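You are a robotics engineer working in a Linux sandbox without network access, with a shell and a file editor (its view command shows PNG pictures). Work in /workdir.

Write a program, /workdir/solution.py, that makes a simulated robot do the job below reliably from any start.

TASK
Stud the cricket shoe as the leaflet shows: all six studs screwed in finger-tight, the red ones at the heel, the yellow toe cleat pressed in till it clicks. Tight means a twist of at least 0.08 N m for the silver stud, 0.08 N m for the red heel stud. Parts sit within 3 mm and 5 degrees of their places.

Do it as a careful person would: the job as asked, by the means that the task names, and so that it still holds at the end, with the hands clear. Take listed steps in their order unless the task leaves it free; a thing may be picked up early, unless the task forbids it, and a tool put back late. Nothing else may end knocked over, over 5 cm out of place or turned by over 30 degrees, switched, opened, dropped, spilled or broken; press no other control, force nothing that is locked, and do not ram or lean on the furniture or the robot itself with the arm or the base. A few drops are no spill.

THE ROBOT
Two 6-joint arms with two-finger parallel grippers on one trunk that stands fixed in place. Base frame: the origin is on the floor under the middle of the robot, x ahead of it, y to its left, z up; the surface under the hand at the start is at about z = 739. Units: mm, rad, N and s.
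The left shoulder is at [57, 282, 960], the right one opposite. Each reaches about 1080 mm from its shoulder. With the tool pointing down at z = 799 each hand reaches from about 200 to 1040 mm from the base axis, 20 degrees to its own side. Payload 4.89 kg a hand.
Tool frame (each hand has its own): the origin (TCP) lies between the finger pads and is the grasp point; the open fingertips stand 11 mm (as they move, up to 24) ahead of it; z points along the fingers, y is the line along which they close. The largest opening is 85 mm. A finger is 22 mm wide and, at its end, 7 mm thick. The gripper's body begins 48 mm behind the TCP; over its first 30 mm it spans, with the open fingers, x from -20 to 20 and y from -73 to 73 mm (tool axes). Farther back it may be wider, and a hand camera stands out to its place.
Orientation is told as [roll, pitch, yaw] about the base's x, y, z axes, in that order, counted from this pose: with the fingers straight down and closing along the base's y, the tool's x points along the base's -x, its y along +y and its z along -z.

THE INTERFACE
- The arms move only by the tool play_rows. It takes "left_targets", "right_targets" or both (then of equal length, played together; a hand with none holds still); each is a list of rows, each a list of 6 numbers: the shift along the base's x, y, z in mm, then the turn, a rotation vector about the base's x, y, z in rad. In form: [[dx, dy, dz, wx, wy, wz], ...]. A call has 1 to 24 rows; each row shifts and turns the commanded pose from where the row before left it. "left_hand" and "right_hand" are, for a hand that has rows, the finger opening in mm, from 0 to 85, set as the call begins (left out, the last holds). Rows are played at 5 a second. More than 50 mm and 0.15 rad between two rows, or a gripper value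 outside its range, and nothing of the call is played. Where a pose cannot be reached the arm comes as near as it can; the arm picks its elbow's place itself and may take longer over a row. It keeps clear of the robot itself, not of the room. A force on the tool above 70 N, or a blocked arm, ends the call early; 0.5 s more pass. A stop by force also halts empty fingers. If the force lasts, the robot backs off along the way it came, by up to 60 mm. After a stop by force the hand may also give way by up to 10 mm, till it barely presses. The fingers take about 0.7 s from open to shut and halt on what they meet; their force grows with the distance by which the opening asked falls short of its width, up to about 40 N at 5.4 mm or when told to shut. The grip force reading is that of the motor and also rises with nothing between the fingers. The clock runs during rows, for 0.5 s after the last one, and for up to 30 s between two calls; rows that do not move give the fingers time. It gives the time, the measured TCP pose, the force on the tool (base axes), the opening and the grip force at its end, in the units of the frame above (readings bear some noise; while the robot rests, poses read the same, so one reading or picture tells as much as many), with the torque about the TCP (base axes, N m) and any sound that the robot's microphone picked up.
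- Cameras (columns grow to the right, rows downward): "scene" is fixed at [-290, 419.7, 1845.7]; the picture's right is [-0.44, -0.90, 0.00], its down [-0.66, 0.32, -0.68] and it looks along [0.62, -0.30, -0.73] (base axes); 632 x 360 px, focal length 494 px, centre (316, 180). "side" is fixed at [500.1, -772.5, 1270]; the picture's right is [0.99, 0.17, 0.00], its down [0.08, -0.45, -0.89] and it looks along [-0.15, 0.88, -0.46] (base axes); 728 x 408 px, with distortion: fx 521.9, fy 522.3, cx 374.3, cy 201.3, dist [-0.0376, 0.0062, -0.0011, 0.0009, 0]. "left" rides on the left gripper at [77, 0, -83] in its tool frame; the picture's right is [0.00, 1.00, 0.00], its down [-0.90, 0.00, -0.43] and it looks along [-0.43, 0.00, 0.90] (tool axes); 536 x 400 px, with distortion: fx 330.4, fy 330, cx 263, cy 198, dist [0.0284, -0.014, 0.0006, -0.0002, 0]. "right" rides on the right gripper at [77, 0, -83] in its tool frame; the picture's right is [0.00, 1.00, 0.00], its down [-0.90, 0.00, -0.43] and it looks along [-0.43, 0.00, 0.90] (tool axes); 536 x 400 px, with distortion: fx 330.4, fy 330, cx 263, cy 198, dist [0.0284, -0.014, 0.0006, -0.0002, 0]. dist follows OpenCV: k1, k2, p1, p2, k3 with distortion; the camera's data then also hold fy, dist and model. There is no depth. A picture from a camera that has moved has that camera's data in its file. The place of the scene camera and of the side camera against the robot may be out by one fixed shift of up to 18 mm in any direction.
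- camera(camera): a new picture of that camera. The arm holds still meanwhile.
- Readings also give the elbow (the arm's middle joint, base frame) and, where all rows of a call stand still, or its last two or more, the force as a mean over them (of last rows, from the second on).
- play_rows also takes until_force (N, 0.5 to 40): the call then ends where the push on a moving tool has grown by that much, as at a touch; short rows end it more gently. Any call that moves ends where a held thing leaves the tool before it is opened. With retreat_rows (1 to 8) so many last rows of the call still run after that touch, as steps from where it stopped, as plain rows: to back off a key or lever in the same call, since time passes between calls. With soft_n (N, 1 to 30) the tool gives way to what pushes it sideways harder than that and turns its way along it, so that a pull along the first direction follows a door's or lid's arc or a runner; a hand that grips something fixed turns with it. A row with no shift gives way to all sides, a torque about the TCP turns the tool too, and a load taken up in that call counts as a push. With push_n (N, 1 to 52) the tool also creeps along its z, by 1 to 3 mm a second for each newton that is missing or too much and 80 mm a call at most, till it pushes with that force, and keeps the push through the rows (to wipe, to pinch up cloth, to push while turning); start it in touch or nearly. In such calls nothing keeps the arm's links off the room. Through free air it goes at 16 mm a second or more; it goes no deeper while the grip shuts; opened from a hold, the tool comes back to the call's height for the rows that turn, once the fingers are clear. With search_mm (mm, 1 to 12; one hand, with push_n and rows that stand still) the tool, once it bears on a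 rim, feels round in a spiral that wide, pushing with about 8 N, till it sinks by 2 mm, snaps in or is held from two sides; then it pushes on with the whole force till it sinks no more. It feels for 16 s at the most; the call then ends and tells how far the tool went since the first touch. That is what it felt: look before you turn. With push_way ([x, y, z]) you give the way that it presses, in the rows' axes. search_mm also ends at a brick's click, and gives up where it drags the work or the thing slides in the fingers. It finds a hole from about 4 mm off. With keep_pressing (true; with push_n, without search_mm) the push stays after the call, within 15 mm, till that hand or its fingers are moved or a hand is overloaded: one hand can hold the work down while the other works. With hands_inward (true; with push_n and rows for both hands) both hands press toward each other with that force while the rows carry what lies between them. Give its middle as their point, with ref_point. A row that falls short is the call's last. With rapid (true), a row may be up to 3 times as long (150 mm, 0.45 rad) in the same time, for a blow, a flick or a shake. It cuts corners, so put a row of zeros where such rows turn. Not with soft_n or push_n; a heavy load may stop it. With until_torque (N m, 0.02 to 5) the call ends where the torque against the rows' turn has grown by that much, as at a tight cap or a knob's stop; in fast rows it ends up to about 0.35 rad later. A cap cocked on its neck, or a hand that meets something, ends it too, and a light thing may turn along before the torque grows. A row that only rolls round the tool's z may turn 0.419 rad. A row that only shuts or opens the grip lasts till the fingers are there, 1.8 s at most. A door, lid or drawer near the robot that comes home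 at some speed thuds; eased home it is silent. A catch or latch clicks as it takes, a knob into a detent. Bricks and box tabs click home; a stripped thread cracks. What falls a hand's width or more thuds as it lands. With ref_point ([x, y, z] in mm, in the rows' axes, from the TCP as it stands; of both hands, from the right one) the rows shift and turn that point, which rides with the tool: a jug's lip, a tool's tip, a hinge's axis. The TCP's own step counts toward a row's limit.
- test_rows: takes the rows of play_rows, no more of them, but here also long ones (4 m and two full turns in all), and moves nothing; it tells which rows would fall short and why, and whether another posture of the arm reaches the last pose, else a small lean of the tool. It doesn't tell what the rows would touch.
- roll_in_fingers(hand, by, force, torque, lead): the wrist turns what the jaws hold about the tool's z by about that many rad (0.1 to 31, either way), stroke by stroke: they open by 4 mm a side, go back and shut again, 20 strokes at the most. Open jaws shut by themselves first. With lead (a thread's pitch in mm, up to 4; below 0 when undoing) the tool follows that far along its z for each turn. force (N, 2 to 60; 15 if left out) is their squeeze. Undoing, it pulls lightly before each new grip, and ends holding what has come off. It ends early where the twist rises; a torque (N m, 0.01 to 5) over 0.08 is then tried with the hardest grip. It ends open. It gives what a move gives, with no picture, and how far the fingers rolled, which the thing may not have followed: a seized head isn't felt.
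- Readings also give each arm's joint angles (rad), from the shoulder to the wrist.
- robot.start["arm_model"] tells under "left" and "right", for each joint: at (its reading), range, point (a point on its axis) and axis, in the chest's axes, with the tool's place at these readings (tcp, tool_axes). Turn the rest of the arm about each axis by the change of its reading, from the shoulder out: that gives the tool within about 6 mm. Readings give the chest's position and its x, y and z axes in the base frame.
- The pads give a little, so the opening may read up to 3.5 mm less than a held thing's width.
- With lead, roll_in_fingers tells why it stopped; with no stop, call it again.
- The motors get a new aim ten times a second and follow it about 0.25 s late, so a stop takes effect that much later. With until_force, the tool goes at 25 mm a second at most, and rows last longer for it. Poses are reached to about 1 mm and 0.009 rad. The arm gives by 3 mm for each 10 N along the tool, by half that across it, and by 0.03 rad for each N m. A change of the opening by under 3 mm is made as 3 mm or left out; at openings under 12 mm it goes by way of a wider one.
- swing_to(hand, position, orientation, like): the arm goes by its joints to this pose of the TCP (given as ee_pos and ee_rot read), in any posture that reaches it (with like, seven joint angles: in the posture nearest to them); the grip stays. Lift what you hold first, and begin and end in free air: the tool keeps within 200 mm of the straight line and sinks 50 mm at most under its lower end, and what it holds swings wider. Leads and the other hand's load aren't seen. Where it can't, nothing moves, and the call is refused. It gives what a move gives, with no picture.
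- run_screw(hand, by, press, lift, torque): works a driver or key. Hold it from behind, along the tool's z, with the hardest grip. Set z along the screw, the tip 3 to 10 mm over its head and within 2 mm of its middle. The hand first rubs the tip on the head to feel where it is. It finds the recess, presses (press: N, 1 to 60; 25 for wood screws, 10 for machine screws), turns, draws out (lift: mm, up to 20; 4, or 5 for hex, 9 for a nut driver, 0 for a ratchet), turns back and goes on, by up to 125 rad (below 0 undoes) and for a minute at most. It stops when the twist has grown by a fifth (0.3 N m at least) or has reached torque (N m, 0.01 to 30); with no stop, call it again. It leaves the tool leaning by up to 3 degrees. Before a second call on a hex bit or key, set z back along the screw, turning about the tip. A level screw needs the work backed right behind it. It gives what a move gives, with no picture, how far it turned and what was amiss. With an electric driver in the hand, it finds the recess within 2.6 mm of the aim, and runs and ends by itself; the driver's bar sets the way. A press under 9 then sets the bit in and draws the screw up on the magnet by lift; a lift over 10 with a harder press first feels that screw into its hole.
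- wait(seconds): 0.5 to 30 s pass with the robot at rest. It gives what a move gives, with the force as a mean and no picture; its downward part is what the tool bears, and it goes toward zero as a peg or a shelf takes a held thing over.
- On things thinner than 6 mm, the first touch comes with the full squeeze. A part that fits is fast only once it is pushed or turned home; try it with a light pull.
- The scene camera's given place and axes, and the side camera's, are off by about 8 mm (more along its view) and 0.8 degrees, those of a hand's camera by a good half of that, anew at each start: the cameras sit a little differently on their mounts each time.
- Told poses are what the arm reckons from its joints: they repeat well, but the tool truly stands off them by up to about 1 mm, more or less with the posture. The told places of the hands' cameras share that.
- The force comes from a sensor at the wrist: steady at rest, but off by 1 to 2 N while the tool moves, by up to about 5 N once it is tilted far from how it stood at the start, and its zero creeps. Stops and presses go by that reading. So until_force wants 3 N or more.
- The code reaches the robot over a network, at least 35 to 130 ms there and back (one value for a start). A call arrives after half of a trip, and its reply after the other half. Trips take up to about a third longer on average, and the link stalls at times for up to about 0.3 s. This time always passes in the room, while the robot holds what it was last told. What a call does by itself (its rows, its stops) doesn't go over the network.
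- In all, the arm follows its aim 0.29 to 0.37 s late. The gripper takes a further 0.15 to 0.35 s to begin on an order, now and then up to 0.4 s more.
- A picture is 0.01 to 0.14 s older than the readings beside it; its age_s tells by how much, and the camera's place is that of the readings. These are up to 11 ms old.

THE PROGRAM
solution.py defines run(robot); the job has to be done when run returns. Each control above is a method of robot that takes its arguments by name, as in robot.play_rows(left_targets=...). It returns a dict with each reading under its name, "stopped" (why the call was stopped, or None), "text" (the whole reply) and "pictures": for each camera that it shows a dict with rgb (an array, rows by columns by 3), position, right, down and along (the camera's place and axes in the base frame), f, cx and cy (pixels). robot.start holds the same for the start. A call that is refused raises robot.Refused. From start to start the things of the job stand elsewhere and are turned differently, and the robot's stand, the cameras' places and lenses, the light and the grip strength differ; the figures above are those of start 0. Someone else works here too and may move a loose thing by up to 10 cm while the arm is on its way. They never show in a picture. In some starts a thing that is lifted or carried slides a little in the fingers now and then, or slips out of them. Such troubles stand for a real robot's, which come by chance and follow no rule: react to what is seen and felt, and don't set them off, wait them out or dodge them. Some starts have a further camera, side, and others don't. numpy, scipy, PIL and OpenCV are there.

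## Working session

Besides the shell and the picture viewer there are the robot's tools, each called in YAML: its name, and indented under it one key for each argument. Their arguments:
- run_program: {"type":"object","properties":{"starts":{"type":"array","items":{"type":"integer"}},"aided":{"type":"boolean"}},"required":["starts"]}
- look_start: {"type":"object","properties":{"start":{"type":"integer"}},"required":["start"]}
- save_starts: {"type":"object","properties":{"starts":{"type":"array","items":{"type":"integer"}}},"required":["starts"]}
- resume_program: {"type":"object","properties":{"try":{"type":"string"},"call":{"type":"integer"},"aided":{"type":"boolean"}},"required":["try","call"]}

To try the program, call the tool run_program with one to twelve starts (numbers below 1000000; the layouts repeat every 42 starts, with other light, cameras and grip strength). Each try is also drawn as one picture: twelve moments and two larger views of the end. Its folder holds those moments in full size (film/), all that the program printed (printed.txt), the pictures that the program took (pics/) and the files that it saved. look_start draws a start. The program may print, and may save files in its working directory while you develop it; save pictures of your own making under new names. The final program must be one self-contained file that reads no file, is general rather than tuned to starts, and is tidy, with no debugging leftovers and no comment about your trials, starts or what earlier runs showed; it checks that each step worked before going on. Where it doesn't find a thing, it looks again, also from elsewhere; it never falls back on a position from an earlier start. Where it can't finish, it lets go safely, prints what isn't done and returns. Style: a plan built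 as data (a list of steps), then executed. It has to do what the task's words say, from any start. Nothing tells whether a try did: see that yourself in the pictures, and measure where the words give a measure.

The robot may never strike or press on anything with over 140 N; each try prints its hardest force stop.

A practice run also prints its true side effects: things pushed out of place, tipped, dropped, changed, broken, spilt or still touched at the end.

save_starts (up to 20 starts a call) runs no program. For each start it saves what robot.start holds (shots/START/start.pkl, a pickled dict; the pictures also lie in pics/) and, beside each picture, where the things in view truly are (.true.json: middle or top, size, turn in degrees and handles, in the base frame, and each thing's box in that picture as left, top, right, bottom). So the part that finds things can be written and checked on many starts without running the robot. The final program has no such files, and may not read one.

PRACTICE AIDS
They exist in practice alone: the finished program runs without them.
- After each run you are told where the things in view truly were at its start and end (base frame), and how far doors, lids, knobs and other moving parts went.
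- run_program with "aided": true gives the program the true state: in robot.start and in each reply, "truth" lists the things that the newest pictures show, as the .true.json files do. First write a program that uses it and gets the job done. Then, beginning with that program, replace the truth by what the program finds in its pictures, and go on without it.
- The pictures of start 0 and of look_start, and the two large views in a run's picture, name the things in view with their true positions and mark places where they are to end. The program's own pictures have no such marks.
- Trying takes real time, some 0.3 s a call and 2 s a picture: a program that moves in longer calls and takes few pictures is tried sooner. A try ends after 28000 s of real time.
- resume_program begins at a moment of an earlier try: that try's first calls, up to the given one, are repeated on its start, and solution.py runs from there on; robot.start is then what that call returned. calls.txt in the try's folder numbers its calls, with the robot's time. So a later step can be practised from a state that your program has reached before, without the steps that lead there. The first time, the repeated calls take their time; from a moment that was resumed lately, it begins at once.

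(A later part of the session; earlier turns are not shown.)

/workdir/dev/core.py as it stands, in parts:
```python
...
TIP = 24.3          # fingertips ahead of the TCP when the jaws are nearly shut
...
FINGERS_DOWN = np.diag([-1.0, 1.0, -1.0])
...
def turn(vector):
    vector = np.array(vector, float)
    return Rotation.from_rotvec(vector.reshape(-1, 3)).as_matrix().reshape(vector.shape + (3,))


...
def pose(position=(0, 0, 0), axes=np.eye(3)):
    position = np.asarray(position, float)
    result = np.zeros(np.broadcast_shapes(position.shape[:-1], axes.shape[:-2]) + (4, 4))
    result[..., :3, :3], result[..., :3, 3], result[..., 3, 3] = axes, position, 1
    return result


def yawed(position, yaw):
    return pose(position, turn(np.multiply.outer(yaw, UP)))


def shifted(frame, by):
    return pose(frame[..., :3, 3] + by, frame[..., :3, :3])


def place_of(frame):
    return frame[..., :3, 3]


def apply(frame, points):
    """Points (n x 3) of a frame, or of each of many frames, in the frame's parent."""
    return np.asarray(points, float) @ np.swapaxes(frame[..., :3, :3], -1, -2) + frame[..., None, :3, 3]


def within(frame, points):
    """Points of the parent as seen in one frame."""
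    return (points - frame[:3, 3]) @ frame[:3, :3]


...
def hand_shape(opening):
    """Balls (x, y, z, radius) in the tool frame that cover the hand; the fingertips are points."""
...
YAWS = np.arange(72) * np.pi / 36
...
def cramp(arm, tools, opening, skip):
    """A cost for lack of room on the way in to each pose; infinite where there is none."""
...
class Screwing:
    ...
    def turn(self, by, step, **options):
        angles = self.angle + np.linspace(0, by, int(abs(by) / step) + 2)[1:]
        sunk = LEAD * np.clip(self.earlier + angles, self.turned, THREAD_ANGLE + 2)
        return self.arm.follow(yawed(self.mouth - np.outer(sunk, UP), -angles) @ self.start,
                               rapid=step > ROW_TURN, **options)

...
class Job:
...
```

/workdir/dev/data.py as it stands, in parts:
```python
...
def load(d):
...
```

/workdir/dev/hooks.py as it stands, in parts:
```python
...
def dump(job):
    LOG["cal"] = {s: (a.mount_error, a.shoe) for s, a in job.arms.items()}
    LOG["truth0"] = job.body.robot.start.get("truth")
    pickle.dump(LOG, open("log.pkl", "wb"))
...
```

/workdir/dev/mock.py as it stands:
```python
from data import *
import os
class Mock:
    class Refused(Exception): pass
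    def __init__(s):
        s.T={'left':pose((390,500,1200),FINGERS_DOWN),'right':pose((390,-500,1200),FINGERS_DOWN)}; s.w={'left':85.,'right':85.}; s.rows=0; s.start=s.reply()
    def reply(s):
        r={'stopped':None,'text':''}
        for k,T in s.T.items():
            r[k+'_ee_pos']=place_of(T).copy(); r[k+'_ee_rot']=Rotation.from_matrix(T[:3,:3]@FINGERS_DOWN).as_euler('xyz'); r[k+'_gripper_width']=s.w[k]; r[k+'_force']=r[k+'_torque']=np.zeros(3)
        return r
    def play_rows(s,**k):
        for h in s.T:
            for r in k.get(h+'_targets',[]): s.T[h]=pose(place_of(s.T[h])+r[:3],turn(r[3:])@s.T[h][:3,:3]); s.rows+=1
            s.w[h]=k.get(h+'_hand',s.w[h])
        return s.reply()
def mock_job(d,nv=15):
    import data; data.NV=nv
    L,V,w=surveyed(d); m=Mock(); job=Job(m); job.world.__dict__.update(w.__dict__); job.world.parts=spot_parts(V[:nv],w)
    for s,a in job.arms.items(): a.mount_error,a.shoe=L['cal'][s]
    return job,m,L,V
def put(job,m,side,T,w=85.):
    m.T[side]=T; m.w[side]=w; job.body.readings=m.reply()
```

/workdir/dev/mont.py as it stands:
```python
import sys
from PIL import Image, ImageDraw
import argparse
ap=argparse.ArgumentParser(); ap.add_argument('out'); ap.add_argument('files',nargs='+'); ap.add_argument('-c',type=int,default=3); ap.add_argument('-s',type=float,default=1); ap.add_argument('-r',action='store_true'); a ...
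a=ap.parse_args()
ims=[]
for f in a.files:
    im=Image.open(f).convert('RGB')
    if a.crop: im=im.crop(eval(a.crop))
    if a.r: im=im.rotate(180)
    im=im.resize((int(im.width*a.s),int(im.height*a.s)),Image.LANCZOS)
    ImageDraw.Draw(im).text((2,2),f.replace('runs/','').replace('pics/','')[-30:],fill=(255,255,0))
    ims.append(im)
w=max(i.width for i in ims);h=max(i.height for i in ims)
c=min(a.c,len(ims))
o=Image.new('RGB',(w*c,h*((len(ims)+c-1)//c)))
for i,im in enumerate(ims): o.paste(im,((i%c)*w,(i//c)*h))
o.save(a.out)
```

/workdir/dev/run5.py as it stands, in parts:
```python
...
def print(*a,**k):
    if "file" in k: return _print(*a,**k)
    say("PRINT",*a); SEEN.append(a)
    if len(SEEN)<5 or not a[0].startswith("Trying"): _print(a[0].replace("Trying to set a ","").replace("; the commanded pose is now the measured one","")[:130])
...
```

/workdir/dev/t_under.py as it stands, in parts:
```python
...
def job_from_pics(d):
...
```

run_program:
  starts: [589281,949618,234286,802443,750216,920658,604845,271982,259294,392700,317806,833636]

```text
start 589281: the program ran to its end; ended at 1364 s after 641 calls; force stops 0; side effects: none; picture: runs/043_start589281/film.png
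truly, at the start (base frame, mm): silver stud middle [675.0, 180.0, 752.0], turned 124.0 degrees; silver stud middle [630.0, -58.0, 754.0], turned 118.0 degrees; silver stud middle [579.0, -133.0, 754.0], turned 138.0 degrees; silver stud middle [576.0, -248.0, 754.0], turned -9.0 degrees; red heel stud middle [610.0, 59.0, 752.0], turned -166.0 degrees; red heel stud middle [620.0, -160.0, 752.0], turned 64.0 degrees; yellow toe cleat middle [630.0, -18.0, 752.0], turned 54.0 degrees; orange nozzle middle [737.0, 243.0, 788.0], turned -96.0 degrees; long stud block middle [661.0, -173.0, 753.0], turned -94.0 degrees; short stud block middle [704.0, 77.0, 753.0], turned -72.0 degrees
truly, at the end (base frame, mm): silver stud middle [834.0, -152.0, 921.0], turned 10.0 degrees; silver stud middle [781.0, -147.0, 921.0], turned 10.0 degrees; silver stud middle [782.0, -99.0, 921.0], turned -45.0 degrees; silver stud middle [843.0, -104.0, 921.0], turned -168.0 degrees; red heel stud middle [844.0, 13.0, 923.0], turned -176.0 degrees; red heel stud middle [798.0, 17.0, 923.0], turned -103.0 degrees; yellow toe cleat middle [803.0, -192.0, 920.0], turned 156.0 degrees
The shoe is studded.

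start 949618: the program ran to its end; ended at 1473 s after 660 calls; force stops 0; side effects: none; picture: runs/043_start949618/film.png
truly, at the start (base frame, mm): silver stud middle [343.0, 196.0, 746.0], turned 127.0 degrees; silver stud middle [276.0, -25.0, 746.0], turned -141.0 degrees; silver stud middle [341.0, -148.0, 746.0], turned 93.0 degrees; silver stud middle [259.0, -193.0, 746.0], turned 126.0 degrees; red heel stud middle [307.0, 71.0, 744.0], turned -63.0 degrees; red heel stud middle [388.0, -159.0, 761.0], turned -61.0 degrees; yellow toe cleat middle [402.0, 57.0, 744.0], turned -144.0 degrees; stud leaflet middle [712.0, -64.0, 869.0], turned -85.0 degrees; long air duct middle [567.0, 333.0, 797.0], turned -89.0 degrees; short air duct middle [565.0, 263.0, 770.0], turned -89.0 degrees; orange nozzle middle [441.0, 342.0, 781.0], turned -94.0 degrees; orange nozzle middle [394.0, 268.0, 781.0], turned -94.0 degrees; boot warmer base middle [517.0, 504.0, 765.0], turned -92.0 degrees; boot warmer leaflet middle [771.0, 497.0, 869.0], turned -92.0 degrees; dark side brush middle [521.0, -401.0, 753.0], turned -92.0 degrees; short stud block middle [419.0, 147.0, 746.0], turned -105.0 degrees
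truly, at the end (base frame, mm): silver stud middle [456.0, -71.0, 913.0], turned 27.0 degrees; silver stud middle [510.0, -121.0, 913.0], turned 20.0 degrees; silver stud middle [456.0, -119.0, 913.0], turned -103.0 degrees; silver stud middle [517.0, -73.0, 913.0], turned -37.0 degrees; red heel stud middle [512.0, 44.0, 915.0], turned -28.0 degrees; red heel stud middle [466.0, 45.0, 915.0], turned 90.0 degrees; yellow toe cleat middle [481.0, -163.0, 912.0], turned -67.0 degrees; charcoal filter middle [354.0, 569.0, 762.0], turned -88.0 degrees
Trying to set a yellow cleat in the toe socket: the right hand was stopped: stopped in row 5 (right hand): the held thing left the tool; the commanded pose is now the measured one.
Trying to set a yellow cleat in the toe socket: the right hand was stopped: stopped in row 4 (right hand): the held thing left the tool; the commanded pose is now the measured one.
The shoe is studded.

start 234286: the program ran to its end; ended at 1333 s after 634 calls; force stops 0; side effects: none; picture: runs/043_start234286/film.png
truly, at the start (base frame, mm): silver stud middle [713.0, 105.0, 745.0], turned 143.0 degrees; silver stud middle [671.0, -99.0, 744.0], turned 82.0 degrees; silver stud middle [555.0, -89.0, 745.0], turned 127.0 degrees; silver stud middle [606.0, -263.0, 745.0], turned 86.0 degrees; red heel stud middle [632.0, 48.0, 760.0], turned -97.0 degrees; red heel stud middle [670.0, -163.0, 744.0], turned 22.0 degrees; yellow toe cleat middle [569.0, 56.0, 743.0], turned 61.0 degrees; orange nozzle middle [700.0, 281.0, 780.0], turned -99.0 degrees; orange nozzle middle [753.0, 351.0, 780.0], turned -99.0 degrees; filter hood middle [673.0, 465.0, 746.0], turned -97.0 degrees; long stud block middle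 [614.0, -136.0, 745.0], turned -96.0 degrees; long air duct middle [878.0, 331.0, 796.0], turned -94.0 degrees; orange clamp knob middle [563.0, -348.0, 744.0], turned -97.0 degrees; charcoal filter middle [686.0, 584.0, 761.0], turned -93.0 degrees; black riser middle [653.0, -348.0, 757.0], turned -93.0 degrees; short air duct middle [870.0, 261.0, 769.0], turned -94.0 degrees
truly, at the end (base frame, mm): silver stud middle [728.0, -110.0, 912.0], turned -45.0 degrees; silver stud middle [732.0, -62.0, 912.0], turned 33.0 degrees; silver stud middle [793.0, -69.0, 912.0], turned -45.0 degrees; silver stud middle [782.0, -116.0, 912.0], turned 174.0 degrees; red heel stud middle [752.0, 53.0, 915.0], turned 103.0 degrees; red heel stud middle [798.0, 48.0, 915.0], turned -17.0 degrees; yellow toe cleat middle [749.0, -156.0, 912.0], turned -89.0 degrees
The shoe is studded.

start 802443: the program ran to its end; ended at 1356 s after 611 calls; force stops 0; side effects: none; picture: runs/043_start802443/film.png
truly, at the start (base frame, mm): silver stud middle [282.0, 145.0, 744.0], turned 84.0 degrees; silver stud middle [382.0, -71.0, 744.0], turned 104.0 degrees; silver stud middle [338.0, -124.0, 756.0], turned -101.0 degrees; silver stud middle [450.0, -284.0, 744.0], turned -142.0 degrees; red heel stud middle [425.0, 90.0, 742.0], turned 160.0 degrees; red heel stud middle [294.0, -147.0, 742.0], turned 179.0 degrees; yellow toe cleat middle [397.0, -14.0, 741.0], turned 28.0 degrees; long air duct middle [555.0, 306.0, 794.0], turned -86.0 degrees; short air duct middle [557.0, 236.0, 767.0], turned -86.0 degrees; orange nozzle middle [428.0, 308.0, 778.0], turned -91.0 degrees; orange nozzle middle [385.0, 232.0, 778.0], turned -91.0 degrees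; short stud block middle [383.0, 81.0, 743.0], turned -106.0 degrees; stud leaflet middle [774.0, 18.0, 867.0], turned -79.0 degrees; boot warmer base middle [496.0, 474.0, 762.0], turned -89.0 degrees; black riser middle [428.0, -398.0, 755.0], turned -85.0 degrees
truly, at the end (base frame, mm): silver stud middle [527.0, -102.0, 910.0], turned -97.0 degrees; silver stud middle [469.0, -152.0, 910.0], turned -165.0 degrees; silver stud middle [466.0, -104.0, 910.0], turned 80.0 degrees; silver stud middle [523.0, -150.0, 910.0], turned -40.0 degrees; red heel stud middle [470.0, 13.0, 913.0], turned -30.0 degrees; red heel stud middle [516.0, 15.0, 913.0], turned -90.0 degrees; yellow toe cleat middle [496.0, -194.0, 910.0], turned 22.0 degrees; charcoal filter middle [330.0, 530.0, 759.0], turned -85.0 degrees
The shoe is studded.

start 750216: the program ran to its end; ended at 1600 s after 716 calls; force stops 0; side effects: none; picture: runs/043_start750216/film.png
truly, at the start (base frame, mm): silver stud middle [348.0, 102.0, 760.0], turned -90.0 degrees; silver stud middle [390.0, -124.0, 760.0], turned 107.0 degrees; silver stud middle [260.0, -180.0, 760.0], turned 135.0 degrees; silver stud middle [420.0, -295.0, 760.0], turned -63.0 degrees; red heel stud middle [387.0, -16.0, 758.0], turned -144.0 degrees; red heel stud middle [329.0, -297.0, 758.0], turned -170.0 degrees; yellow toe cleat middle [374.0, -87.0, 757.0], turned 167.0 degrees; dark side brush middle [514.0, -500.0, 766.0], turned -90.0 degrees; black riser middle [394.0, -465.0, 771.0], turned -86.0 degrees; long stud block middle [363.0, -278.0, 759.0], turned -94.0 degrees; long air duct middle [537.0, 235.0, 810.0], turned -87.0 degrees; orange nozzle middle [366.0, 165.0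, 794.0], turned -92.0 degrees; orange nozzle middle [410.0, 240.0, 794.0], turned -92.0 degrees; short air duct middle [537.0, 165.0, 783.0], turned -87.0 degrees; orange clamp knob middle [304.0, -475.0, 758.0], turned -90.0 degrees
truly, at the end (base frame, mm): silver stud middle [440.0, -220.0, 926.0], turned 70.0 degrees; silver stud middle [438.0, -172.0, 926.0], turned -168.0 degrees; silver stud middle [499.0, -172.0, 926.0], turned -42.0 degrees; silver stud middle [494.0, -220.0, 926.0], turned -165.0 degrees; red heel stud middle [491.0, -55.0, 929.0], turned 85.0 degrees; red heel stud middle [445.0, -55.0, 929.0], turned -36.0 degrees; yellow toe cleat middle [466.0, -263.0, 926.0], turned -56.0 degrees; black riser middle [394.0, -465.0, 771.0], turned -86.0 degrees; charcoal filter middle [317.0, 465.0, 775.0], turned -86.0 degrees; boot warmer base middle [482.0, 405.0, 778.0], turned -90.0 degrees; orange clamp knob middle [304.0, -475.0, 758.0], turned -90.0 degrees; flat tread brush middle [314.0, -605.0, 770.0], turned -92.0 degrees
Trying to set a silver stud in the near front socket: no silver part is where one was seen.
The shoe is studded.

start 920658: the program ran to its end; ended at 1301 s after 585 calls; force stops 0; side effects: none; picture: runs/043_start920658/film.png
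truly, at the start (base frame, mm): silver stud middle [598.0, 116.0, 742.0], turned 124.0 degrees; silver stud middle [518.0, -11.0, 741.0], turned 84.0 degrees; silver stud middle [443.0, -122.0, 742.0], turned 107.0 degrees; silver stud middle [458.0, -268.0, 742.0], turned 59.0 degrees; red heel stud middle [484.0, 143.0, 740.0], turned 4.0 degrees; red heel stud middle [563.0, -162.0, 740.0], turned 102.0 degrees; yellow toe cleat middle [497.0, 0.0, 740.0], turned 60.0 degrees; long stud block middle [501.0, -130.0, 741.0], turned -97.0 degrees; black riser middle [561.0, -339.0, 754.0], turned -92.0 degrees; orange nozzle middle [605.0, 291.0, 776.0], turned -98.0 degrees; orange clamp knob middle [470.0, -339.0, 741.0], turned -96.0 degrees; orange nozzle middle [658.0, 360.0, 776.0], turned -98.0 degrees; dark side brush middle [676.0, -387.0, 748.0], turned -96.0 degrees; short stud block middle [558.0, 73.0, 741.0], turned -100.0 degrees; long air duct middle [784.0, 341.0, 793.0], turned -93.0 degrees; short air duct middle [776.0, 271.0, 765.0], turned -93.0 degrees
truly, at the end (base frame, mm): silver stud middle [635.0, -101.0, 909.0], turned -93.0 degrees; silver stud middle [639.0, -53.0, 909.0], turned 148.0 degrees; silver stud middle [689.0, -107.0, 909.0], turned -150.0 degrees; silver stud middle [699.0, -60.0, 909.0], turned -89.0 degrees; red heel stud middle [704.0, 58.0, 911.0], turned -20.0 degrees; red heel stud middle [659.0, 63.0, 911.0], turned -3.0 degrees; yellow toe cleat middle [656.0, -146.0, 908.0], turned 154.0 degrees
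The shoe is studded.

start 604845: the program ran to its end; ended at 1509 s after 700 calls; force stops 0; side effects: none; picture: runs/043_start604845/film.png
truly, at the start (base frame, mm): silver stud middle [435.0, 122.0, 749.0], turned 97.0 degrees; silver stud middle [521.0, -69.0, 749.0], turned -103.0 degrees; silver stud middle [543.0, -120.0, 749.0], turned 146.0 degrees; silver stud middle [489.0, -300.0, 749.0], turned 16.0 degrees; red heel stud middle [567.0, 54.0, 747.0], turned 93.0 degrees; red heel stud middle [398.0, -234.0, 747.0], turned -7.0 degrees; yellow toe cleat middle [439.0, 57.0, 747.0], turned 120.0 degrees; orange nozzle middle [606.0, 296.0, 784.0], turned -99.0 degrees; orange nozzle middle [552.0, 226.0, 784.0], turned -99.0 degrees; long air duct middle [731.0, 276.0, 800.0], turned -94.0 degrees; short air duct middle [723.0, 206.0, 773.0], turned -94.0 degrees; filter hood middle [525.0, 410.0, 750.0], turned -97.0 degrees; boot warmer base middle [696.0, 451.0, 768.0], turned -97.0 degrees; long stud block middle [471.0, -182.0, 749.0], turned -100.0 degrees; black riser middle [506.0, -403.0, 761.0], turned -93.0 degrees; stud leaflet middle [867.0, -56.0, 872.0], turned -104.0 degrees
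truly, at the end (base frame, mm): silver stud middle [645.0, -124.0, 916.0], turned 28.0 degrees; silver stud middle [581.0, -165.0, 916.0], turned 83.0 degrees; silver stud middle [585.0, -117.0, 916.0], turned -34.0 degrees; silver stud middle [635.0, -171.0, 916.0], turned -158.0 degrees; red heel stud middle [605.0, -2.0, 918.0], turned -25.0 degrees; red heel stud middle [651.0, -7.0, 918.0], turned -25.0 degrees; yellow toe cleat middle [602.0, -211.0, 915.0], turned 154.0 degrees; flat tread brush middle [411.0, -533.0, 760.0], turned -99.0 degrees
Trying to set a silver stud in the far ball socket: no silver part is where one was seen.
The shoe is studded.

start 271982: the program ran to its end; ended at 2064 s after 818 calls; force stops 0; side effects: none; picture: runs/043_start271982/film.png
truly, at the start (base frame, mm): silver stud middle [384.0, 79.0, 756.0], turned 74.0 degrees; silver stud middle [442.0, -166.0, 756.0], turned -112.0 degrees; silver stud middle [287.0, -241.0, 754.0], turned -167.0 degrees; silver stud middle [404.0, -305.0, 756.0], turned -64.0 degrees; red heel stud middle [443.0, -16.0, 754.0], turned -121.0 degrees; red heel stud middle [426.0, -252.0, 754.0], turned -148.0 degrees; yellow toe cleat middle [301.0, -104.0, 754.0], turned 166.0 degrees; stud leaflet middle [741.0, -199.0, 879.0], turned -79.0 degrees; dark side brush middle [550.0, -491.0, 762.0], turned -92.0 degrees; black riser middle [432.0, -452.0, 768.0], turned -88.0 degrees; orange nozzle middle [426.0, 179.0, 790.0], turned -94.0 degrees; orange nozzle middle [473.0, 252.0, 790.0], turned -94.0 degrees; long air duct middle [600.0, 242.0, 807.0], turned -89.0 degrees; orange clamp knob middle [341.0, -459.0, 755.0], turned -92.0 degrees; boot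 brush leaflet middle [767.0, -699.0, 879.0], turned -92.0 degrees; short air duct middle [598.0, 172.0, 779.0], turned -89.0 degrees
truly, at the end (base frame, mm): silver stud middle [547.0, -163.0, 923.0], turned 141.0 degrees; silver stud middle [486.0, -161.0, 923.0], turned -46.0 degrees; silver stud middle [487.0, -209.0, 923.0], turned -45.0 degrees; silver stud middle [541.0, -211.0, 923.0], turned 17.0 degrees; red heel stud middle [543.0, -46.0, 925.0], turned -35.0 degrees; red heel stud middle [509.0, -223.0, 754.0], turned 77.0 degrees; yellow toe cleat middle [301.0, -104.0, 754.0], turned 166.0 degrees; black riser middle [432.0, -452.0, 768.0], turned -88.0 degrees; flat tread brush middle [347.0, -590.0, 766.0], turned -94.0 degrees; orange clamp knob middle [341.0, -459.0, 755.0], turned -92.0 degrees
Trying to set a red stud in the far heel socket: the red part is not seen in front of the fingers.
Trying to set a red stud in the near heel socket: no red part is where one was seen.
Trying to set a red stud in the near heel socket: no hand can get at the red part.
Trying to set a red stud in the near heel socket: no hand can get at the red part.
Trying to set a red stud in the near heel socket: no hand can get at the red part.
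Trying to set a red stud in the near heel socket: no hand can get at the red part.
Trying to set a red stud in the near heel socket: no hand can get at the red part.
Trying to set a red stud in the near heel socket: no hand can get at the red part.
Trying to set a red stud in the near heel socket: no hand can get at the red part.
Trying to set a red stud in the near heel socket: no hand can get at the red part.
Trying to set a red stud in the near heel socket: no hand can get at the red part.
Trying to set a red stud in the near heel socket: no hand can get at the red part.
Trying to set a red stud in the near heel socket: no hand can get at the red part.
Trying to set a red stud in the near heel socket: no hand can get at the red part.
Trying to set a red stud in the near heel socket: no hand can get at the red part.
Trying to set a red stud in the near heel socket: no hand can get at the red part.
Trying to set a red stud in the near heel socket: no hand can get at the red part.
Trying to set a red stud in the near heel socket: no hand can get at the red part.
Trying to set a red stud in the near heel socket: no hand can get at the red part.
Trying to set a red stud in the near heel socket: no hand can get at the red part.
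Trying to set a red stud in the near heel socket: no hand can get at the red part.
Trying to set a red stud in the near heel socket: no hand can get at the red part.
Trying to set a red stud in the near heel socket: no hand can get at the red part.
Not done: set a red stud in the near heel socket; tighten the near heel stud; inspect the near heel stud; set a yellow cleat in the toe socket; press home the toe cleat; inspect the toe cleat

start 259294: the program ran to its end; ended at 1592 s after 844 calls; force stops 0; side effects: none; picture: runs/043_start259294/film.png
truly, at the start (base frame, mm): silver stud middle [522.0, 144.0, 748.0], turned 86.0 degrees; silver stud middle [508.0, -84.0, 748.0], turned 174.0 degrees; silver stud middle [485.0, -137.0, 748.0], turned -74.0 degrees; silver stud middle [511.0, -285.0, 748.0], turned 116.0 degrees; red heel stud middle [623.0, 62.0, 746.0], turned 127.0 degrees; red heel stud middle [607.0, -246.0, 746.0], turned -141.0 degrees; yellow toe cleat middle [490.0, 24.0, 746.0], turned 104.0 degrees; black riser middle [629.0, -360.0, 760.0], turned -89.0 degrees; long stud block middle [602.0, -157.0, 747.0], turned -66.0 degrees; orange clamp knob middle [538.0, -365.0, 747.0], turned -93.0 degrees; dark side brush middle [747.0, -402.0, 754.0], turned -93.0 degrees; orange nozzle middle [638.0, 271.0, 782.0], turned -95.0 degrees; flat tread brush middle [541.0, -495.0, 758.0], turned -95.0 degrees; stud leaflet middle [942.0, -122.0, 871.0], turned -77.0 degrees; orange nozzle middle [687.0, 343.0, 782.0], turned -95.0 degrees
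truly, at the end (base frame, mm): silver stud middle [690.0, -118.0, 915.0], turned 87.0 degrees; silver stud middle [690.0, -70.0, 915.0], turned -88.0 degrees; silver stud middle [751.0, -73.0, 915.0], turned 22.0 degrees; silver stud middle [743.0, -121.0, 915.0], turned -30.0 degrees; red heel stud middle [750.0, 44.0, 917.0], turned 114.0 degrees; red heel stud middle [704.0, 46.0, 917.0], turned 100.0 degrees; yellow toe cleat middle [713.0, -162.0, 914.0], turned 109.0 degrees
Trying to set a silver stud in the near front socket: the left hand was stopped: stopped in row 11 (left hand): the held thing left the tool; the commanded pose is now the measured one.
The shoe is studded.

start 392700: the program ran to its end; ended at 1371 s after 603 calls; force stops 0; side effects: none; picture: runs/043_start392700/film.png
truly, at the start (base frame, mm): silver stud middle [314.0, 106.0, 747.0], turned 20.0 degrees; silver stud middle [422.0, -49.0, 747.0], turned -107.0 degrees; silver stud middle [331.0, -182.0, 747.0], turned -40.0 degrees; silver stud middle [449.0, -242.0, 747.0], turned 22.0 degrees; red heel stud middle [434.0, 59.0, 745.0], turned -39.0 degrees; red heel stud middle [456.0, -185.0, 745.0], turned 73.0 degrees; yellow toe cleat middle [451.0, 18.0, 745.0], turned -40.0 degrees; long air duct middle [565.0, 345.0, 798.0], turned -82.0 degrees; orange nozzle middle [399.0, 261.0, 782.0], turned -87.0 degrees; short air duct middle [570.0, 275.0, 771.0], turned -82.0 degrees; orange nozzle middle [438.0, 340.0, 782.0], turned -87.0 degrees; dark side brush middle [601.0, -390.0, 754.0], turned -85.0 degrees; black riser middle [478.0, -365.0, 759.0], turned -81.0 degrees; short stud block middle [372.0, 68.0, 747.0], turned -85.0 degrees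; stud leaflet middle [770.0, 27.0, 870.0], turned -72.0 degrees; long stud block middle [391.0, -161.0, 747.0], turned -85.0 degrees
truly, at the end (base frame, mm): silver stud middle [559.0, -112.0, 914.0], turned 143.0 degrees; silver stud middle [505.0, -117.0, 914.0], turned -39.0 degrees; silver stud middle [560.0, -64.0, 914.0], turned 87.0 degrees; silver stud middle [499.0, -69.0, 914.0], turned 142.0 degrees; red heel stud middle [496.0, 48.0, 916.0], turned 33.0 degrees; red heel stud middle [542.0, 52.0, 916.0], turned -88.0 degrees; yellow toe cleat middle [534.0, -157.0, 913.0], turned 137.0 degrees; flat tread brush middle [410.0, -511.0, 758.0], turned -87.0 degrees; charcoal filter middle [326.0, 556.0, 763.0], turned -81.0 degrees; boot warmer base middle [496.0, 510.0, 766.0], turned -85.0 degrees
The shoe is studded.

start 317806: the program ran to its end; ended at 1554 s after 725 calls; force stops 0; side effects: none; picture: runs/043_start317806/film.png
truly, at the start (base frame, mm): silver stud middle [524.0, 62.0, 746.0], turned -85.0 degrees; silver stud middle [595.0, -71.0, 746.0], turned -34.0 degrees; silver stud middle [530.0, -92.0, 746.0], turned -62.0 degrees; silver stud middle [579.0, -276.0, 746.0], turned 55.0 degrees; red heel stud middle [643.0, 45.0, 744.0], turned -30.0 degrees; red heel stud middle [624.0, -154.0, 744.0], turned -90.0 degrees; yellow toe cleat middle [515.0, -6.0, 744.0], turned -49.0 degrees; orange nozzle middle [589.0, 257.0, 780.0], turned -87.0 degrees; orange nozzle middle [628.0, 336.0, 780.0], turned -87.0 degrees; short stud block middle [562.0, 64.0, 745.0], turned -85.0 degrees; long stud block middle [566.0, -133.0, 745.0], turned -86.0 degrees
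truly, at the end (base frame, mm): silver stud middle [749.0, -116.0, 913.0], turned -150.0 degrees; silver stud middle [696.0, -120.0, 913.0], turned 90.0 degrees; silver stud middle [689.0, -73.0, 913.0], turned 32.0 degrees; silver stud middle [750.0, -67.0, 913.0], turned -84.0 degrees; red heel stud middle [686.0, 45.0, 915.0], turned -20.0 degrees; red heel stud middle [732.0, 49.0, 915.0], turned 25.0 degrees; yellow toe cleat middle [725.0, -161.0, 912.0], turned -58.0 degrees
Trying to set a silver stud in the near front socket: the silver part is not seen in front of the fingers.
Trying to set a red stud in the far heel socket: the left hand was stopped: stopped in row 18 (left hand): the held thing left the tool; the commanded pose is now the measured one.
Trying to set a red stud in the far heel socket: the right hand was stopped: stopped in row 4 (right hand): the held thing left the tool; the commanded pose is now the measured one.
The shoe is studded.

start 833636: the program ran to its end; ended at 1455 s after 661 calls; force stops 0; side effects: none; picture: runs/043_start833636/film.png
truly, at the start (base frame, mm): silver stud middle [625.0, 153.0, 744.0], turned -140.0 degrees; silver stud middle [590.0, -88.0, 744.0], turned -111.0 degrees; silver stud middle [602.0, -125.0, 744.0], turned -19.0 degrees; silver stud middle [621.0, -287.0, 744.0], turned -176.0 degrees; red heel stud middle [607.0, 97.0, 742.0], turned -27.0 degrees; red heel stud middle [707.0, -162.0, 742.0], turned 100.0 degrees; yellow toe cleat middle [741.0, 54.0, 742.0], turned -70.0 degrees; orange nozzle middle [732.0, 262.0, 778.0], turned -94.0 degrees; orange nozzle middle [780.0, 336.0, 778.0], turned -94.0 degrees; filter hood middle [691.0, 444.0, 745.0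], turned -92.0 degrees; charcoal filter middle [695.0, 564.0, 759.0], turned -88.0 degrees
truly, at the end (base frame, mm): silver stud middle [844.0, -128.0, 911.0], turned 72.0 degrees; silver stud middle [790.0, -126.0, 911.0], turned 133.0 degrees; silver stud middle [790.0, -78.0, 911.0], turned -165.0 degrees; silver stud middle [851.0, -80.0, 911.0], turned 75.0 degrees; red heel stud middle [848.0, 37.0, 913.0], turned -78.0 degrees; red heel stud middle [802.0, 39.0, 913.0], turned -55.0 degrees; yellow toe cleat middle [815.0, -170.0, 910.0], turned 65.0 degrees
Trying to set a yellow cleat in the toe socket: the left hand was stopped: stopped in row 3 (left hand): the held thing left the tool; the commanded pose is now the measured one.
The shoe is studded.
```

```bash
cd /workdir && cp solution.py dev/final_v5.py; P=runs/043_start271982/pics; L=($(ls $P/*.png | sed 's/.*\///' | sort -n | tail -3)); python dev/mont.py /tmp/m.png $P/${L[0]} $P/${L[1]} $P/${L[2]} $(ls runs/043_start271982/film/* | tail -2 | head -1) -c 2; ls runs/043_start271982/film; echo ${L[@]}; cat dev/state.py dev/hooks.py dev/run5.py dev/run8.py
```

```text
00_0s.png
01_62s.png
02_117s.png
03_187s.png
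04_302s.png
05_466s.png
06_719s.png
07_887s.png
08_1098s.png
09_1361s.png
10_1696s.png
11_2064s.png
879_right.png 882_right.png 884_right.png

def restore(robot,d):
    L=pickle.load(open("/workdir/runs/"+d+"/log.pkl","rb")); job=Job(robot)
    for s,a in job.arms.items():
        a.mount_error,a.shoe=L["cal"][s]; job.world.shoe=a.shoe; V=[]
        for v in L["views"][1:15]:
            if v["side"]==s:
                r=v["readings"]; w=View(v["picture"],pose(r[s+'_ee_pos'],Rotation.from_euler('xyz',r[s+'_ee_rot']).as_matrix()@FINGERS_DOWN),r[s+"_gripper_width"])
                w.frame=w.told@a.mount_error; V.append(w)
        a.table_colour=table_chroma(V,a.shoe); job.overviews[a]=[interpret(v,a.table_colour,a.shoe) for v in V]
    job.map_table(); return job


# ---- development only
import pickle, time, sys
LOG = {"views": [], "notes": []}
def say(*a):
    with np.printoptions(precision=2, suppress=True, linewidth=200):
        with open("trace.txt", "a") as f: print(*a, file=f)
_call = Body.call
def _logged(self, control, **k):
    r = _call(self, control, **k)
    self.n = getattr(self, "n", 0) + 1
    if "truth" in r: self.truth = r["truth"]
    if control == "camera":
        LOG["views"].append(dict(n=self.n, side=k["camera"], picture=r["pictures"][k["camera"]], truth=r.get("truth"),
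                                 readings={a: b for a, b in self.readings.items() if a not in ("pictures", "truth", "text")}))
        say(self.n, "camera", k["camera"], "view", len(LOG["views"]) - 1)
    elif "left_ee_pos" in r:
        h = k.get("hand") or ("left" if "left_targets" in k else "right")
        extra = [l for l in r["text"].split("\n") if not l.startswith(("left_", "right_", "chest", "t:", "right joints", "left joints"))]
        f, names = sys._getframe(1), []
        while f and len(names) < 4: names.append(f.f_code.co_name); f = f.f_back
        say(self.n, r["t"], h[0], "<".join(names[1:]), len(k.get(h + "_targets", [])), r[h + "_ee_pos"], r[h + "_ee_rot"], "F", r[h + "_force"], "Tz", r[h + "_torque"][2], "w", r[h + "_gripper_width"], r[h + "_gripper_force"], *[e[:160] for e in extra])
    return r
Body.call = _logged
def dump(job):
    LOG["cal"] = {s: (a.mount_error, a.shoe) for s, a in job.arms.items()}
    LOG["truth0"] = job.body.robot.start.get("truth")
    pickle.dump(LOG, open("log.pkl", "wb"))
def _wrap(name, show):
    f = globals()[name]
    def g(*a, **k):
        r = f(*a, **k); say("   >", name, *show(r, *a)); return r
    globals()[name] = g
_wrap("track", lambda r, v, p, reach: (p.kind, "shift(tool)", r[0] @ v.tool[:3, :3], "match %.2f" % r[1], "at", within(v.tool, p.centre)))
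_wrap("fit_part", lambda r, v, kind, guess, z: (kind, place_of(r[0]), "tilt %.0f" % np.degrees(Part(kind, r[0]).tilt), "match %.2f" % r[1], "off guess", place_of(r[0]) - guess))
def truth_near(job, place):
    T = [t for t in getattr(job.body, "truth", []) if t.get("size", [99])[0] < 20]
    if T:
        t = min(T, key=lambda t: norm(np.array(t["centre"]) - place)); say("   TRUE", t["name"][:6], t["centre"], "yaw", t["yaw"], "tilt", t["tilt"], t["foot_top_z"])

_fit=Job.set_in
def _f(job,kind,socket):
    say("=====",socket,job.body.readings["t"]); return _fit(job,kind,socket)
Job.set_in=_f
_take=Job.take
def _t(job,pick,part):
    truth_near(job,part.centre); g=pick.grasp
    say("PICK",pick.arm.side,"lean %.0f put lean %.0f to tilt %.0f cost %.1f open %.0f"%(np.degrees(np.arccos(-g.tool[2,2].clip(-1,1))),np.degrees(g.lean),np.degrees(Part("",g.rested).tilt),pick.cost,pick.opening),within(job.world.shoe,part.centre)); _take(job,pick,part)
Job.take=_t
_offer=Job.offer
def _o(job,socket,yaw):
    arm=job.arm; m=_offer(job,socket,yaw); say("OFFER socket shift",m-socket_mouth(arm.shoe,socket),"tip",apply(arm.tool@arm.load.frame,[-UP*WAIST])[0]-m,"pulled",place_of(arm.tool)-place_of(arm.aim)); truth_near(job,m); return m
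Job.offer=_o
_init=Job.__init__
def _i(job,robot): _init(job,robot); LOGJOB.append(job)
Job.__init__=_i; LOGJOB=[]
_print=print
def print(*a,**k):
    if "file" in k: return _print(*a,**k)
    say("PRINT",*a); SEEN.append(a)
    if len(SEEN)<5 or not a[0].startswith("Trying"): _print(a[0].replace("Trying to set a ","").replace("; the commanded pose is now the measured one","")[:130])
SEEN=[]
_run=run
def run(robot):
    try: _run(robot)
    finally: dump(LOGJOB[0])
_check=Job.check_load
def _c(job):
    try: return _check(job)
    finally: truth_near(job,place_of(job.arm.tool))
Job.check_load=_c
_search=Job.search
def _s(job,kind):
    say("SEARCH from",within(job.world.shoe,place_of(job.arm.tool))); old=list(job.world.parts); _search(job,kind)
    say("FOUND",[(p.kind,within(job.world.shoe,p.centre).round().tolist()) for p in job.world.parts if p not in old])
Job.search=_s
_twist=Screwing.twist
def _w(s):
    r=_twist(s); say("TWIST", round(r, 2), "after", round(s.turned, 2)); return r
Screwing.twist=_w

def run(robot):
    import resource
    job=Job(robot)
    for step in build_plan()[:4]: attempt(job,step); _print(resource.getrusage(0).ru_maxrss//1024)
    job.measure(job.world.parts[0]); _print(resource.getrusage(0).ru_maxrss//1024)
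    dump(job)
```

View /tmp/m.png

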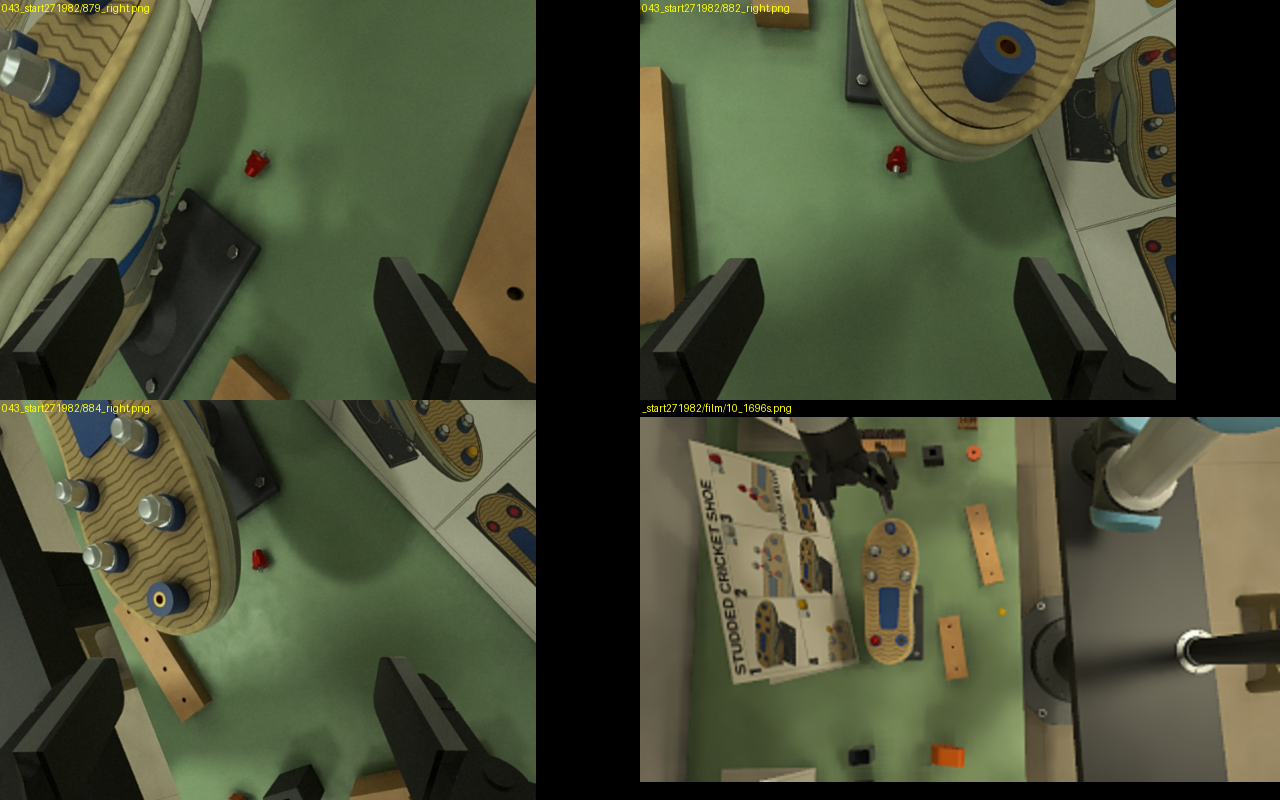

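```bash
cd /workdir && cat > dev/mk_worlds.py <<'EOF'
from t_under import *
from multiprocessing import Pool
cv2.setNumThreads(1)
def one(d):
    try: job,m,V=job_from_pics('/workdir/runs/'+d)
    except Exception as e: return d,repr(e)
    w=job.world
    pickle.dump((w.__dict__,{s:(a.mount_error,a.shoe) for s,a in job.arms.items()}),open('/workdir/dev/w_%s.pkl'%d.split('start')[1],'wb'))
    return d,place_of(w.shoe).round(),[within(w.shoe,place_of(b)).round() for b,_ in w.blocks],[within(w.shoe,p.centre).round()[:2].tolist() for p in w.parts]
with Pool(2) as p:
    for r in p.map(one,sys.argv[1:]): print(*r)
EOF
python dev/mk_worlds.py 043_start271982 043_start589281 043_start750216 043_start604845 043_start259294 043_start392700 043_start949618 042_start686045; sed -n '/^def map_clutter/,/^def /p' src/d_survey.py
```

```text
043_start271982 [ 517. -155.  746.] [array([ 105., -182.,    0.]), array([-118., -111.,    0.])] [[156.0, -106.0], [14.0, -74.0], [-42.0, -218.0], [-134.0, -80.0], [100.0, -86.0], [-230.0, -142.0], [96.0, -228.0]]
043_start589281 [813. -95. 744.] [array([  91., -143.,    0.]), array([-162., -123.,    0.])] [[-60.0, -188.0], [58.0, -230.0], [176.0, -224.0], [-20.0, -186.0], [-134.0, -216.0], [82.0, -184.0], [-262.0, -160.0]]
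043_start750216 [ 468. -165.  751.] [array([ 113., -104.,    0.]), array([-140., -145.,    0.])] [[-78.0, -96.0], [134.0, -138.0], [-150.0, -80.0], [16.0, -210.0], [130.0, -46.0], [-42.0, -78.0], [-270.0, -122.0]]
043_start604845 [ 615. -114.  740.] [array([  85., -134.,    0.]), array([-179., -153.,    0.])] [[202.0, -102.0], [-148.0, -194.0], [-34.0, -100.0], [146.0, -198.0], [-214.0, -208.0], [14.0, -74.0], [-162.0, -68.0]]
043_start259294 [720. -65. 738.] [array([  99., -111.,    0.]), array([-120., -207.,    0.])] [[-74.0, -234.0], [234.0, -194.0], [32.0, -210.0], [-122.0, -106.0], [88.0, -230.0], [-198.0, -214.0], [190.0, -100.0]]
043_start392700 [528. -60. 737.] [array([  91., -144.,    0.]), array([-139., -146.,    0.])] [[-82.0, -70.0], [-18.0, -106.0], [176.0, -92.0], [-124.0, -84.0], [108.0, -208.0], [-184.0, -204.0], [118.0, -80.0]]
043_start949618 [485. -66. 737.] [array([  78., -106.,    0.]), array([-211.,  -75.,    0.])] [[-118.0, -86.0], [88.0, -142.0], [136.0, -220.0], [-32.0, -212.0], [96.0, -94.0], [-128.0, -182.0], [-256.0, -154.0]]
042_start686045 [869. -45. 744.] [array([  91., -143.,    0.]), array([-177., -142.,    0.])] [[-102.0, -114.0], [14.0, -60.0], [76.0, -88.0], [-164.0, -76.0], [220.0, -200.0], [126.0, -100.0], [-114.0, -196.0]]
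def map_clutter(views, world):
    """Space that other things may fill, since no view sees the table through it, and the table's edge."""
    step, corner = 8.0, np.array([-600.0, -440.0, 4.0])
    cells = corner + step * grid(range(151), range(110), [0]).reshape(151, 110, 3)
    ground = apply(world.shoe, cells)
    bare = [cv2.erode(np.float32(view.shows["table"]), np.ones((2, 2))) * view.clear for view in views]

    def seen_through(height):
        return np.any([view.sample(mask, ground + UP * height) > 0.8 for view, mask in zip(views, bare)], axis=0)

    filled = ~seen_through(0)
    seen = np.any([view.sample(view.clear, ground) > 0.8 for view in views], axis=0)
    table_edge, _ = front_edge(ground, ndimage.binary_opening(~filled, np.ones((3, 3))))
    filled &= within(table_edge, ground)[..., 1] > 1.5 * step
    filled &= world.shoe_field(cells + UP * (SOCKET_HEIGHT - 20)) > np.where(seen, 30, 130)
    for frame, size in world.boxes():
        filled &= outline_distance(frame, size, ground) > 12
    for part in part_like_spots(views, world, 0.5):
        filled &= norm((ground - part.centre)[..., :2]) > 20
    labels, _ = ndimage.label(ndimage.binary_opening(filled, np.ones((2, 2))))
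    filled = (labels > 0) & (np.bincount(labels.ravel())[labels] > 8)
    layers, overhang = [filled], ndimage.binary_dilation(filled, iterations=2)
    for height in np.arange(step, TALLEST_THING, step):
        layers.append(ndimage.binary_dilation(layers[-1]) & overhang & ~seen_through(height))
    layers = np.dstack(layers)

    paper = filled & (vote(views, "paper", ground) > 0.4) & (cells[..., 1] > 0) & (abs(cells[..., 0]) < 280)
    if paper.any(axis=1).sum() > 30:
        foot, (first, last) = front_edge(ground, paper)
        along, behind, _ = np.moveaxis(within(foot, ground), 2, 0)
        leaflet = (along > first - 40) & (along < last + 40) & (behind > -35)
        layers[leaflet] = np.arange(layers.shape[2]) * step < LEAFLET_SLOPE * (behind[leaflet, None] + 4)
    return Field(corner, step, layers), table_edge


def part_like_spots(views, world, least, earlier=None):
```

```bash
cd /workdir && cat > dev/t_roll.py <<'EOF'
from mock import *
from multiprocessing import Pool
cv2.setNumThreads(1)
def world(n):
    W,cal=pickle.load(open('/workdir/dev/w_%s.pkl'%n,'rb')); m=Mock(); job=Job(m); job.world.__dict__.update(W)
    for s,a in job.arms.items(): a.mount_error,a.shoe=cal[s]
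    return job,m
def fam(tilt,h=8.,opening=21):
    """tool poses about a part at the origin (height h over the ground), the deepest that clear the ground"""
    out=[]; hand=hand_shape(opening)
    for lean in np.radians(np.arange(-46,80,2.)):
      for t in {tilt,-tilt}:
        R=turn((t,0,0))@turn((0,lean,0))@FINGERS_DOWN
        for aside,depth in[(0,4),(3,4),(-3,4),(6,4),(-6,4),(8,4),(-8,4),(8,2),(-8,2),(9.5,2),(-9.5,2)]:
            T=pose(-R@(aside,0,TIP-depth),R); z=apply(T,hand[:,:3])[:,2]+h-hand[:,3]*1.12
            if z.min()>-.5 and z[hand[:,3]>0].min()>0: out.append(T); break
    out=np.array(out); return (yawed((0,0,0),YAWS[::2])[:,None]@out).reshape(-1,4,4)
def row(a):
    n,y=a; job,m=world(n); w=job.world; w.parts=[]; out=''; w.caution=float(sys.argv[1])
    for x in range(-30,121,15):
        on=x<12 and abs(y)<48; c=apply(w.shoe,[(x,y,8+11*on)])[0]; ch='X'
        if 12<=x<24 and abs(y)<58: out+='  '; continue
        for name,F in zip('.123',FAM):
            T=shifted(F,c)
            if any(np.isfinite(cramp(arm,T,21,None)).any() for arm in job.arms.values()): ch=name; break
        out+=ch+' '
    return out
FAM=[fam(t) for t in(0,.15,.3,.42)]
if __name__=='__main__':
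    print([(len(F),np.degrees(np.arccos(-F[:,2,2])).max().round()) for F in FAM])
    ys=range(60,-61,-15); N=sys.argv[2:]
    with Pool(2) as p: R=p.map(row,[(n,y) for y in ys for n in N])
    for i,y in enumerate(ys): print('%4d'%y,' | '.join(R[i*len(N):(i+1)*len(N)]))
EOF
time python dev/t_roll.py 0.5 271982 589281 750216 604845 259294
```

```text
Traceback (most recent call last):
  File "/workdir/dev/t_roll.py", line 28, in <module>
    FAM=[fam(t) for t in(0,.15,.3,.42)]
         ~~~^^^
  File "/workdir/dev/t_roll.py", line 17, in fam
    out=np.array(out); return (yawed((0,0,0),YAWS[::2])[:,None]@out).reshape(-1,4,4)
                               ~~~~~~~~~~~~~~~~~~~~~~~~~~~~~~~~^~~~
ValueError: matmul: Input operand 1 has a mismatch in its core dimension 0, with gufunc signature (n?,k),(k,m?)->(n?,m?) (size 0 is different from 4)

real	0m0.401s
user	0m0.550s
sys	0m0.051s
```

```bash
cd /workdir && sed -i 's/for t in(0,.15,.3,.42)/for t in(0,.12,.22,.32)/; s/(9.5,2),(-9.5,2)\]/(9.5,2),(-9.5,2),(10.5,1.5),(-10.5,1.5)]/' dev/t_roll.py && time python dev/t_roll.py 0.5 271982 589281 750216 604845 259294
```

```text
[(2016, np.float64(nan)), (4032, np.float64(64.0)), (4032, np.float64(65.0)), (4032, np.float64(65.0))]
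  60 X X X X . . . . . . .  | X X X X X X X 1 1 . .  | X X X X X 1 1 . . . .  | X X X X X X X 3 2 1 .  | X X X X . . . . . . . 
  45 X X X   1 . . . . . .  | X X X   X X X X 2 2 1  | X X X   X 3 2 1 . . .  | X X X   X X X X X X 1  | X X X   X 1 1 1 . . . 
  30 X X X   X 2 2 . . . .  | X X X   X X X X X 3 2  | X X X   X X 3 1 . . .  | X X X   X X X X X 2 1  | X X X   X X X 3 3 2 . 
  15 X X X   X X X 3 2 . .  | X X X   X X X X 3 2 1  | X X X   X X X 1 . . .  | X X X   X X X X 3 1 .  | X X X   X X X X 3 2 . 
   0 X X X   X X X 1 1 1 .  | X X X   X X X 3 1 . .  | X X X   X X X 1 1 . .  | X X X   X X X 3 3 . .  | X X X   X X X 3 3 . . 
 -15 X X X   3 3 3 . . . .  | X X X   X 3 2 1 . . .  | X X X   X 3 3 1 . . .  | . X X   X 3 3 2 . . .  | X X X   X 3 2 2 . . . 
 -30 . . .   2 . . . . . .  | . . .   3 . . . . . .  | . X 2   X . . . . . .  | . . .   2 . . . . . .  | . . .   3 . . . . . . 
 -45 . . .   1 . . . . . .  | . . .   . . . . . . .  | . . .   2 . . . . . .  | . . .   1 . . . . . .  | . . .   . . . . . . . 
 -60 . . . . . . . . . . .  | . . . . . . . . . . .  | . . . . 1 1 . . . . .  | . . . . . . . . . . .  | . . . . . . . . . . 1 /workdir/dev/t_roll.py:30: RuntimeWarning: invalid value encountered in arccos
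  print([(len(F),np.degrees(np.arccos(-F[:,2,2])).max().round()) for F in FAM])

real	2m28.142s
user	4m27.805s
sys	0m9.542s
```

```bash
cd /workdir && cat > dev/t_poke.py <<'EOF'
from mock import *
from multiprocessing import Pool
cv2.setNumThreads(1)
def world(n):
    W,cal=pickle.load(open('/workdir/dev/w_%s.pkl'%n,'rb')); m=Mock(); job=Job(m); job.world.__dict__.update(W)
    for s,a in job.arms.items(): a.mount_error,a.shoe=cal[s]
    return job,m
def fam(rolls,low=2.5):
    out=[]; hand=hand_shape(0)
    for lean in np.radians(np.arange(50,80,2.)):
      for t in np.radians(rolls):
        R=turn((0,lean,0))@turn((0,0,t))@FINGERS_DOWN
        T=pose(-R@(0,0,TIP),R); z=apply(T,hand[:,:3])[:,2]-hand[:,3]*1.12; up=low-z[hand[:,3]==0].min(); T[2,3]+=up
        if (z+up).min()>0: out.append(T)
    out=np.array(out); return (yawed((0,0,0),YAWS[::3])[:,None]@out).reshape(-1,4,4)
def row(a):
    n,y=a; job,m=world(n); w=job.world; w.parts=[]; out=''; w.caution=float(sys.argv[1])
    for x in range(-60,121,15):
        on=x<12 and abs(y)<48; c=apply(w.shoe,[(x,y,11*on)])[0]; ch='X'
        if 12<=x<24 and abs(y)<58: out+='  '; continue
        for name,F in zip('.123',FAM):
            T=shifted(F,c)
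            if any(np.isfinite(cramp(arm,T,0,None)).any() for arm in job.arms.values()): ch=name; break
        out+=ch+' '
    return out
FAM=[fam(t) for t in([0],[-15,15],[-30,30],[-45,45])]
if __name__=='__main__':
    print([(len(F),np.degrees(np.arccos(-F[:,2,2])).max().round()) for F in FAM])
    ys=range(90,-46,-15); N=sys.argv[2:]
    with Pool(2) as p: R=p.map(row,[(n,y) for y in ys for n in N])
    for i,y in enumerate(ys): print('%4d'%y,' | '.join(R[i*len(N):(i+1)*len(N)]))
EOF
time python dev/t_poke.py 1 271982 589281 750216 604845
```

```text
[(168, np.float64(62.0)), (384, np.float64(64.0)), (432, np.float64(66.0)), (432, np.float64(66.0))]
  90 X X X X X X X X X X X X X  | X X X X X X X X X X X X X  | X X X X X X X X X X X X X  | X X X X X X X X X X X X X 
  75 X X X X X X X X X X X X X  | X X X X X X X X X X X X X  | X X X X X X X X X 1 . . .  | X X X X X X X X X X X X X 
  60 X X X X X X X X X X 1 1 .  | X X X X X X X X X X X X X  | X X X X X X X X X X X . .  | X X X X X X X X X X X X X 
  45 X X X X X   X X X X X X X  | X X X X X   X X X X X X X  | X X X X X   X X X 1 X X X  | X X X X X   X X X X X 1 1 
  30 X X X X X   X X X 2 X X X  | X X X X X   X X X X X X X  | X X X X X   X 2 2 2 1 X X  | X X X X X   X X X X 2 1 1 
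  15 X X X X X   X X X X X X X  | X X X X X   X X X 3 2 1 .  | X X X X X   3 3 2 2 1 X X  | X X X X X   X X X 2 2 1 . 
   0 X X X X X   3 3 X X X X X  | X X X X X   2 X 2 2 1 . .  | X X X X X   X 3 2 1 . . X  | X X X X X   2 3 3 2 1 1 . 
 -15 X X X 1 1   2 3 X X X . 1  | X . . . .   2 1 1 . . . .  | X X X X X   X X X 2 X 2 X  | X X . . .   1 1 1 1 . . . 
 -30 . . . . .   1 1 1 . . . .  | . . . . .   . . . . . . .  | . . . . .   1 1 1 X X X .  | . . . . .   . . . . . . . 
 -45 . . . . .   1 . . . . . .  | . . . . .   . . . . . . .  | . . . . .   1 . . X . . .  | . . . . .   . . . . . . . 
real	0m23.654s
user	0m44.861s
sys	0m1.616s
```

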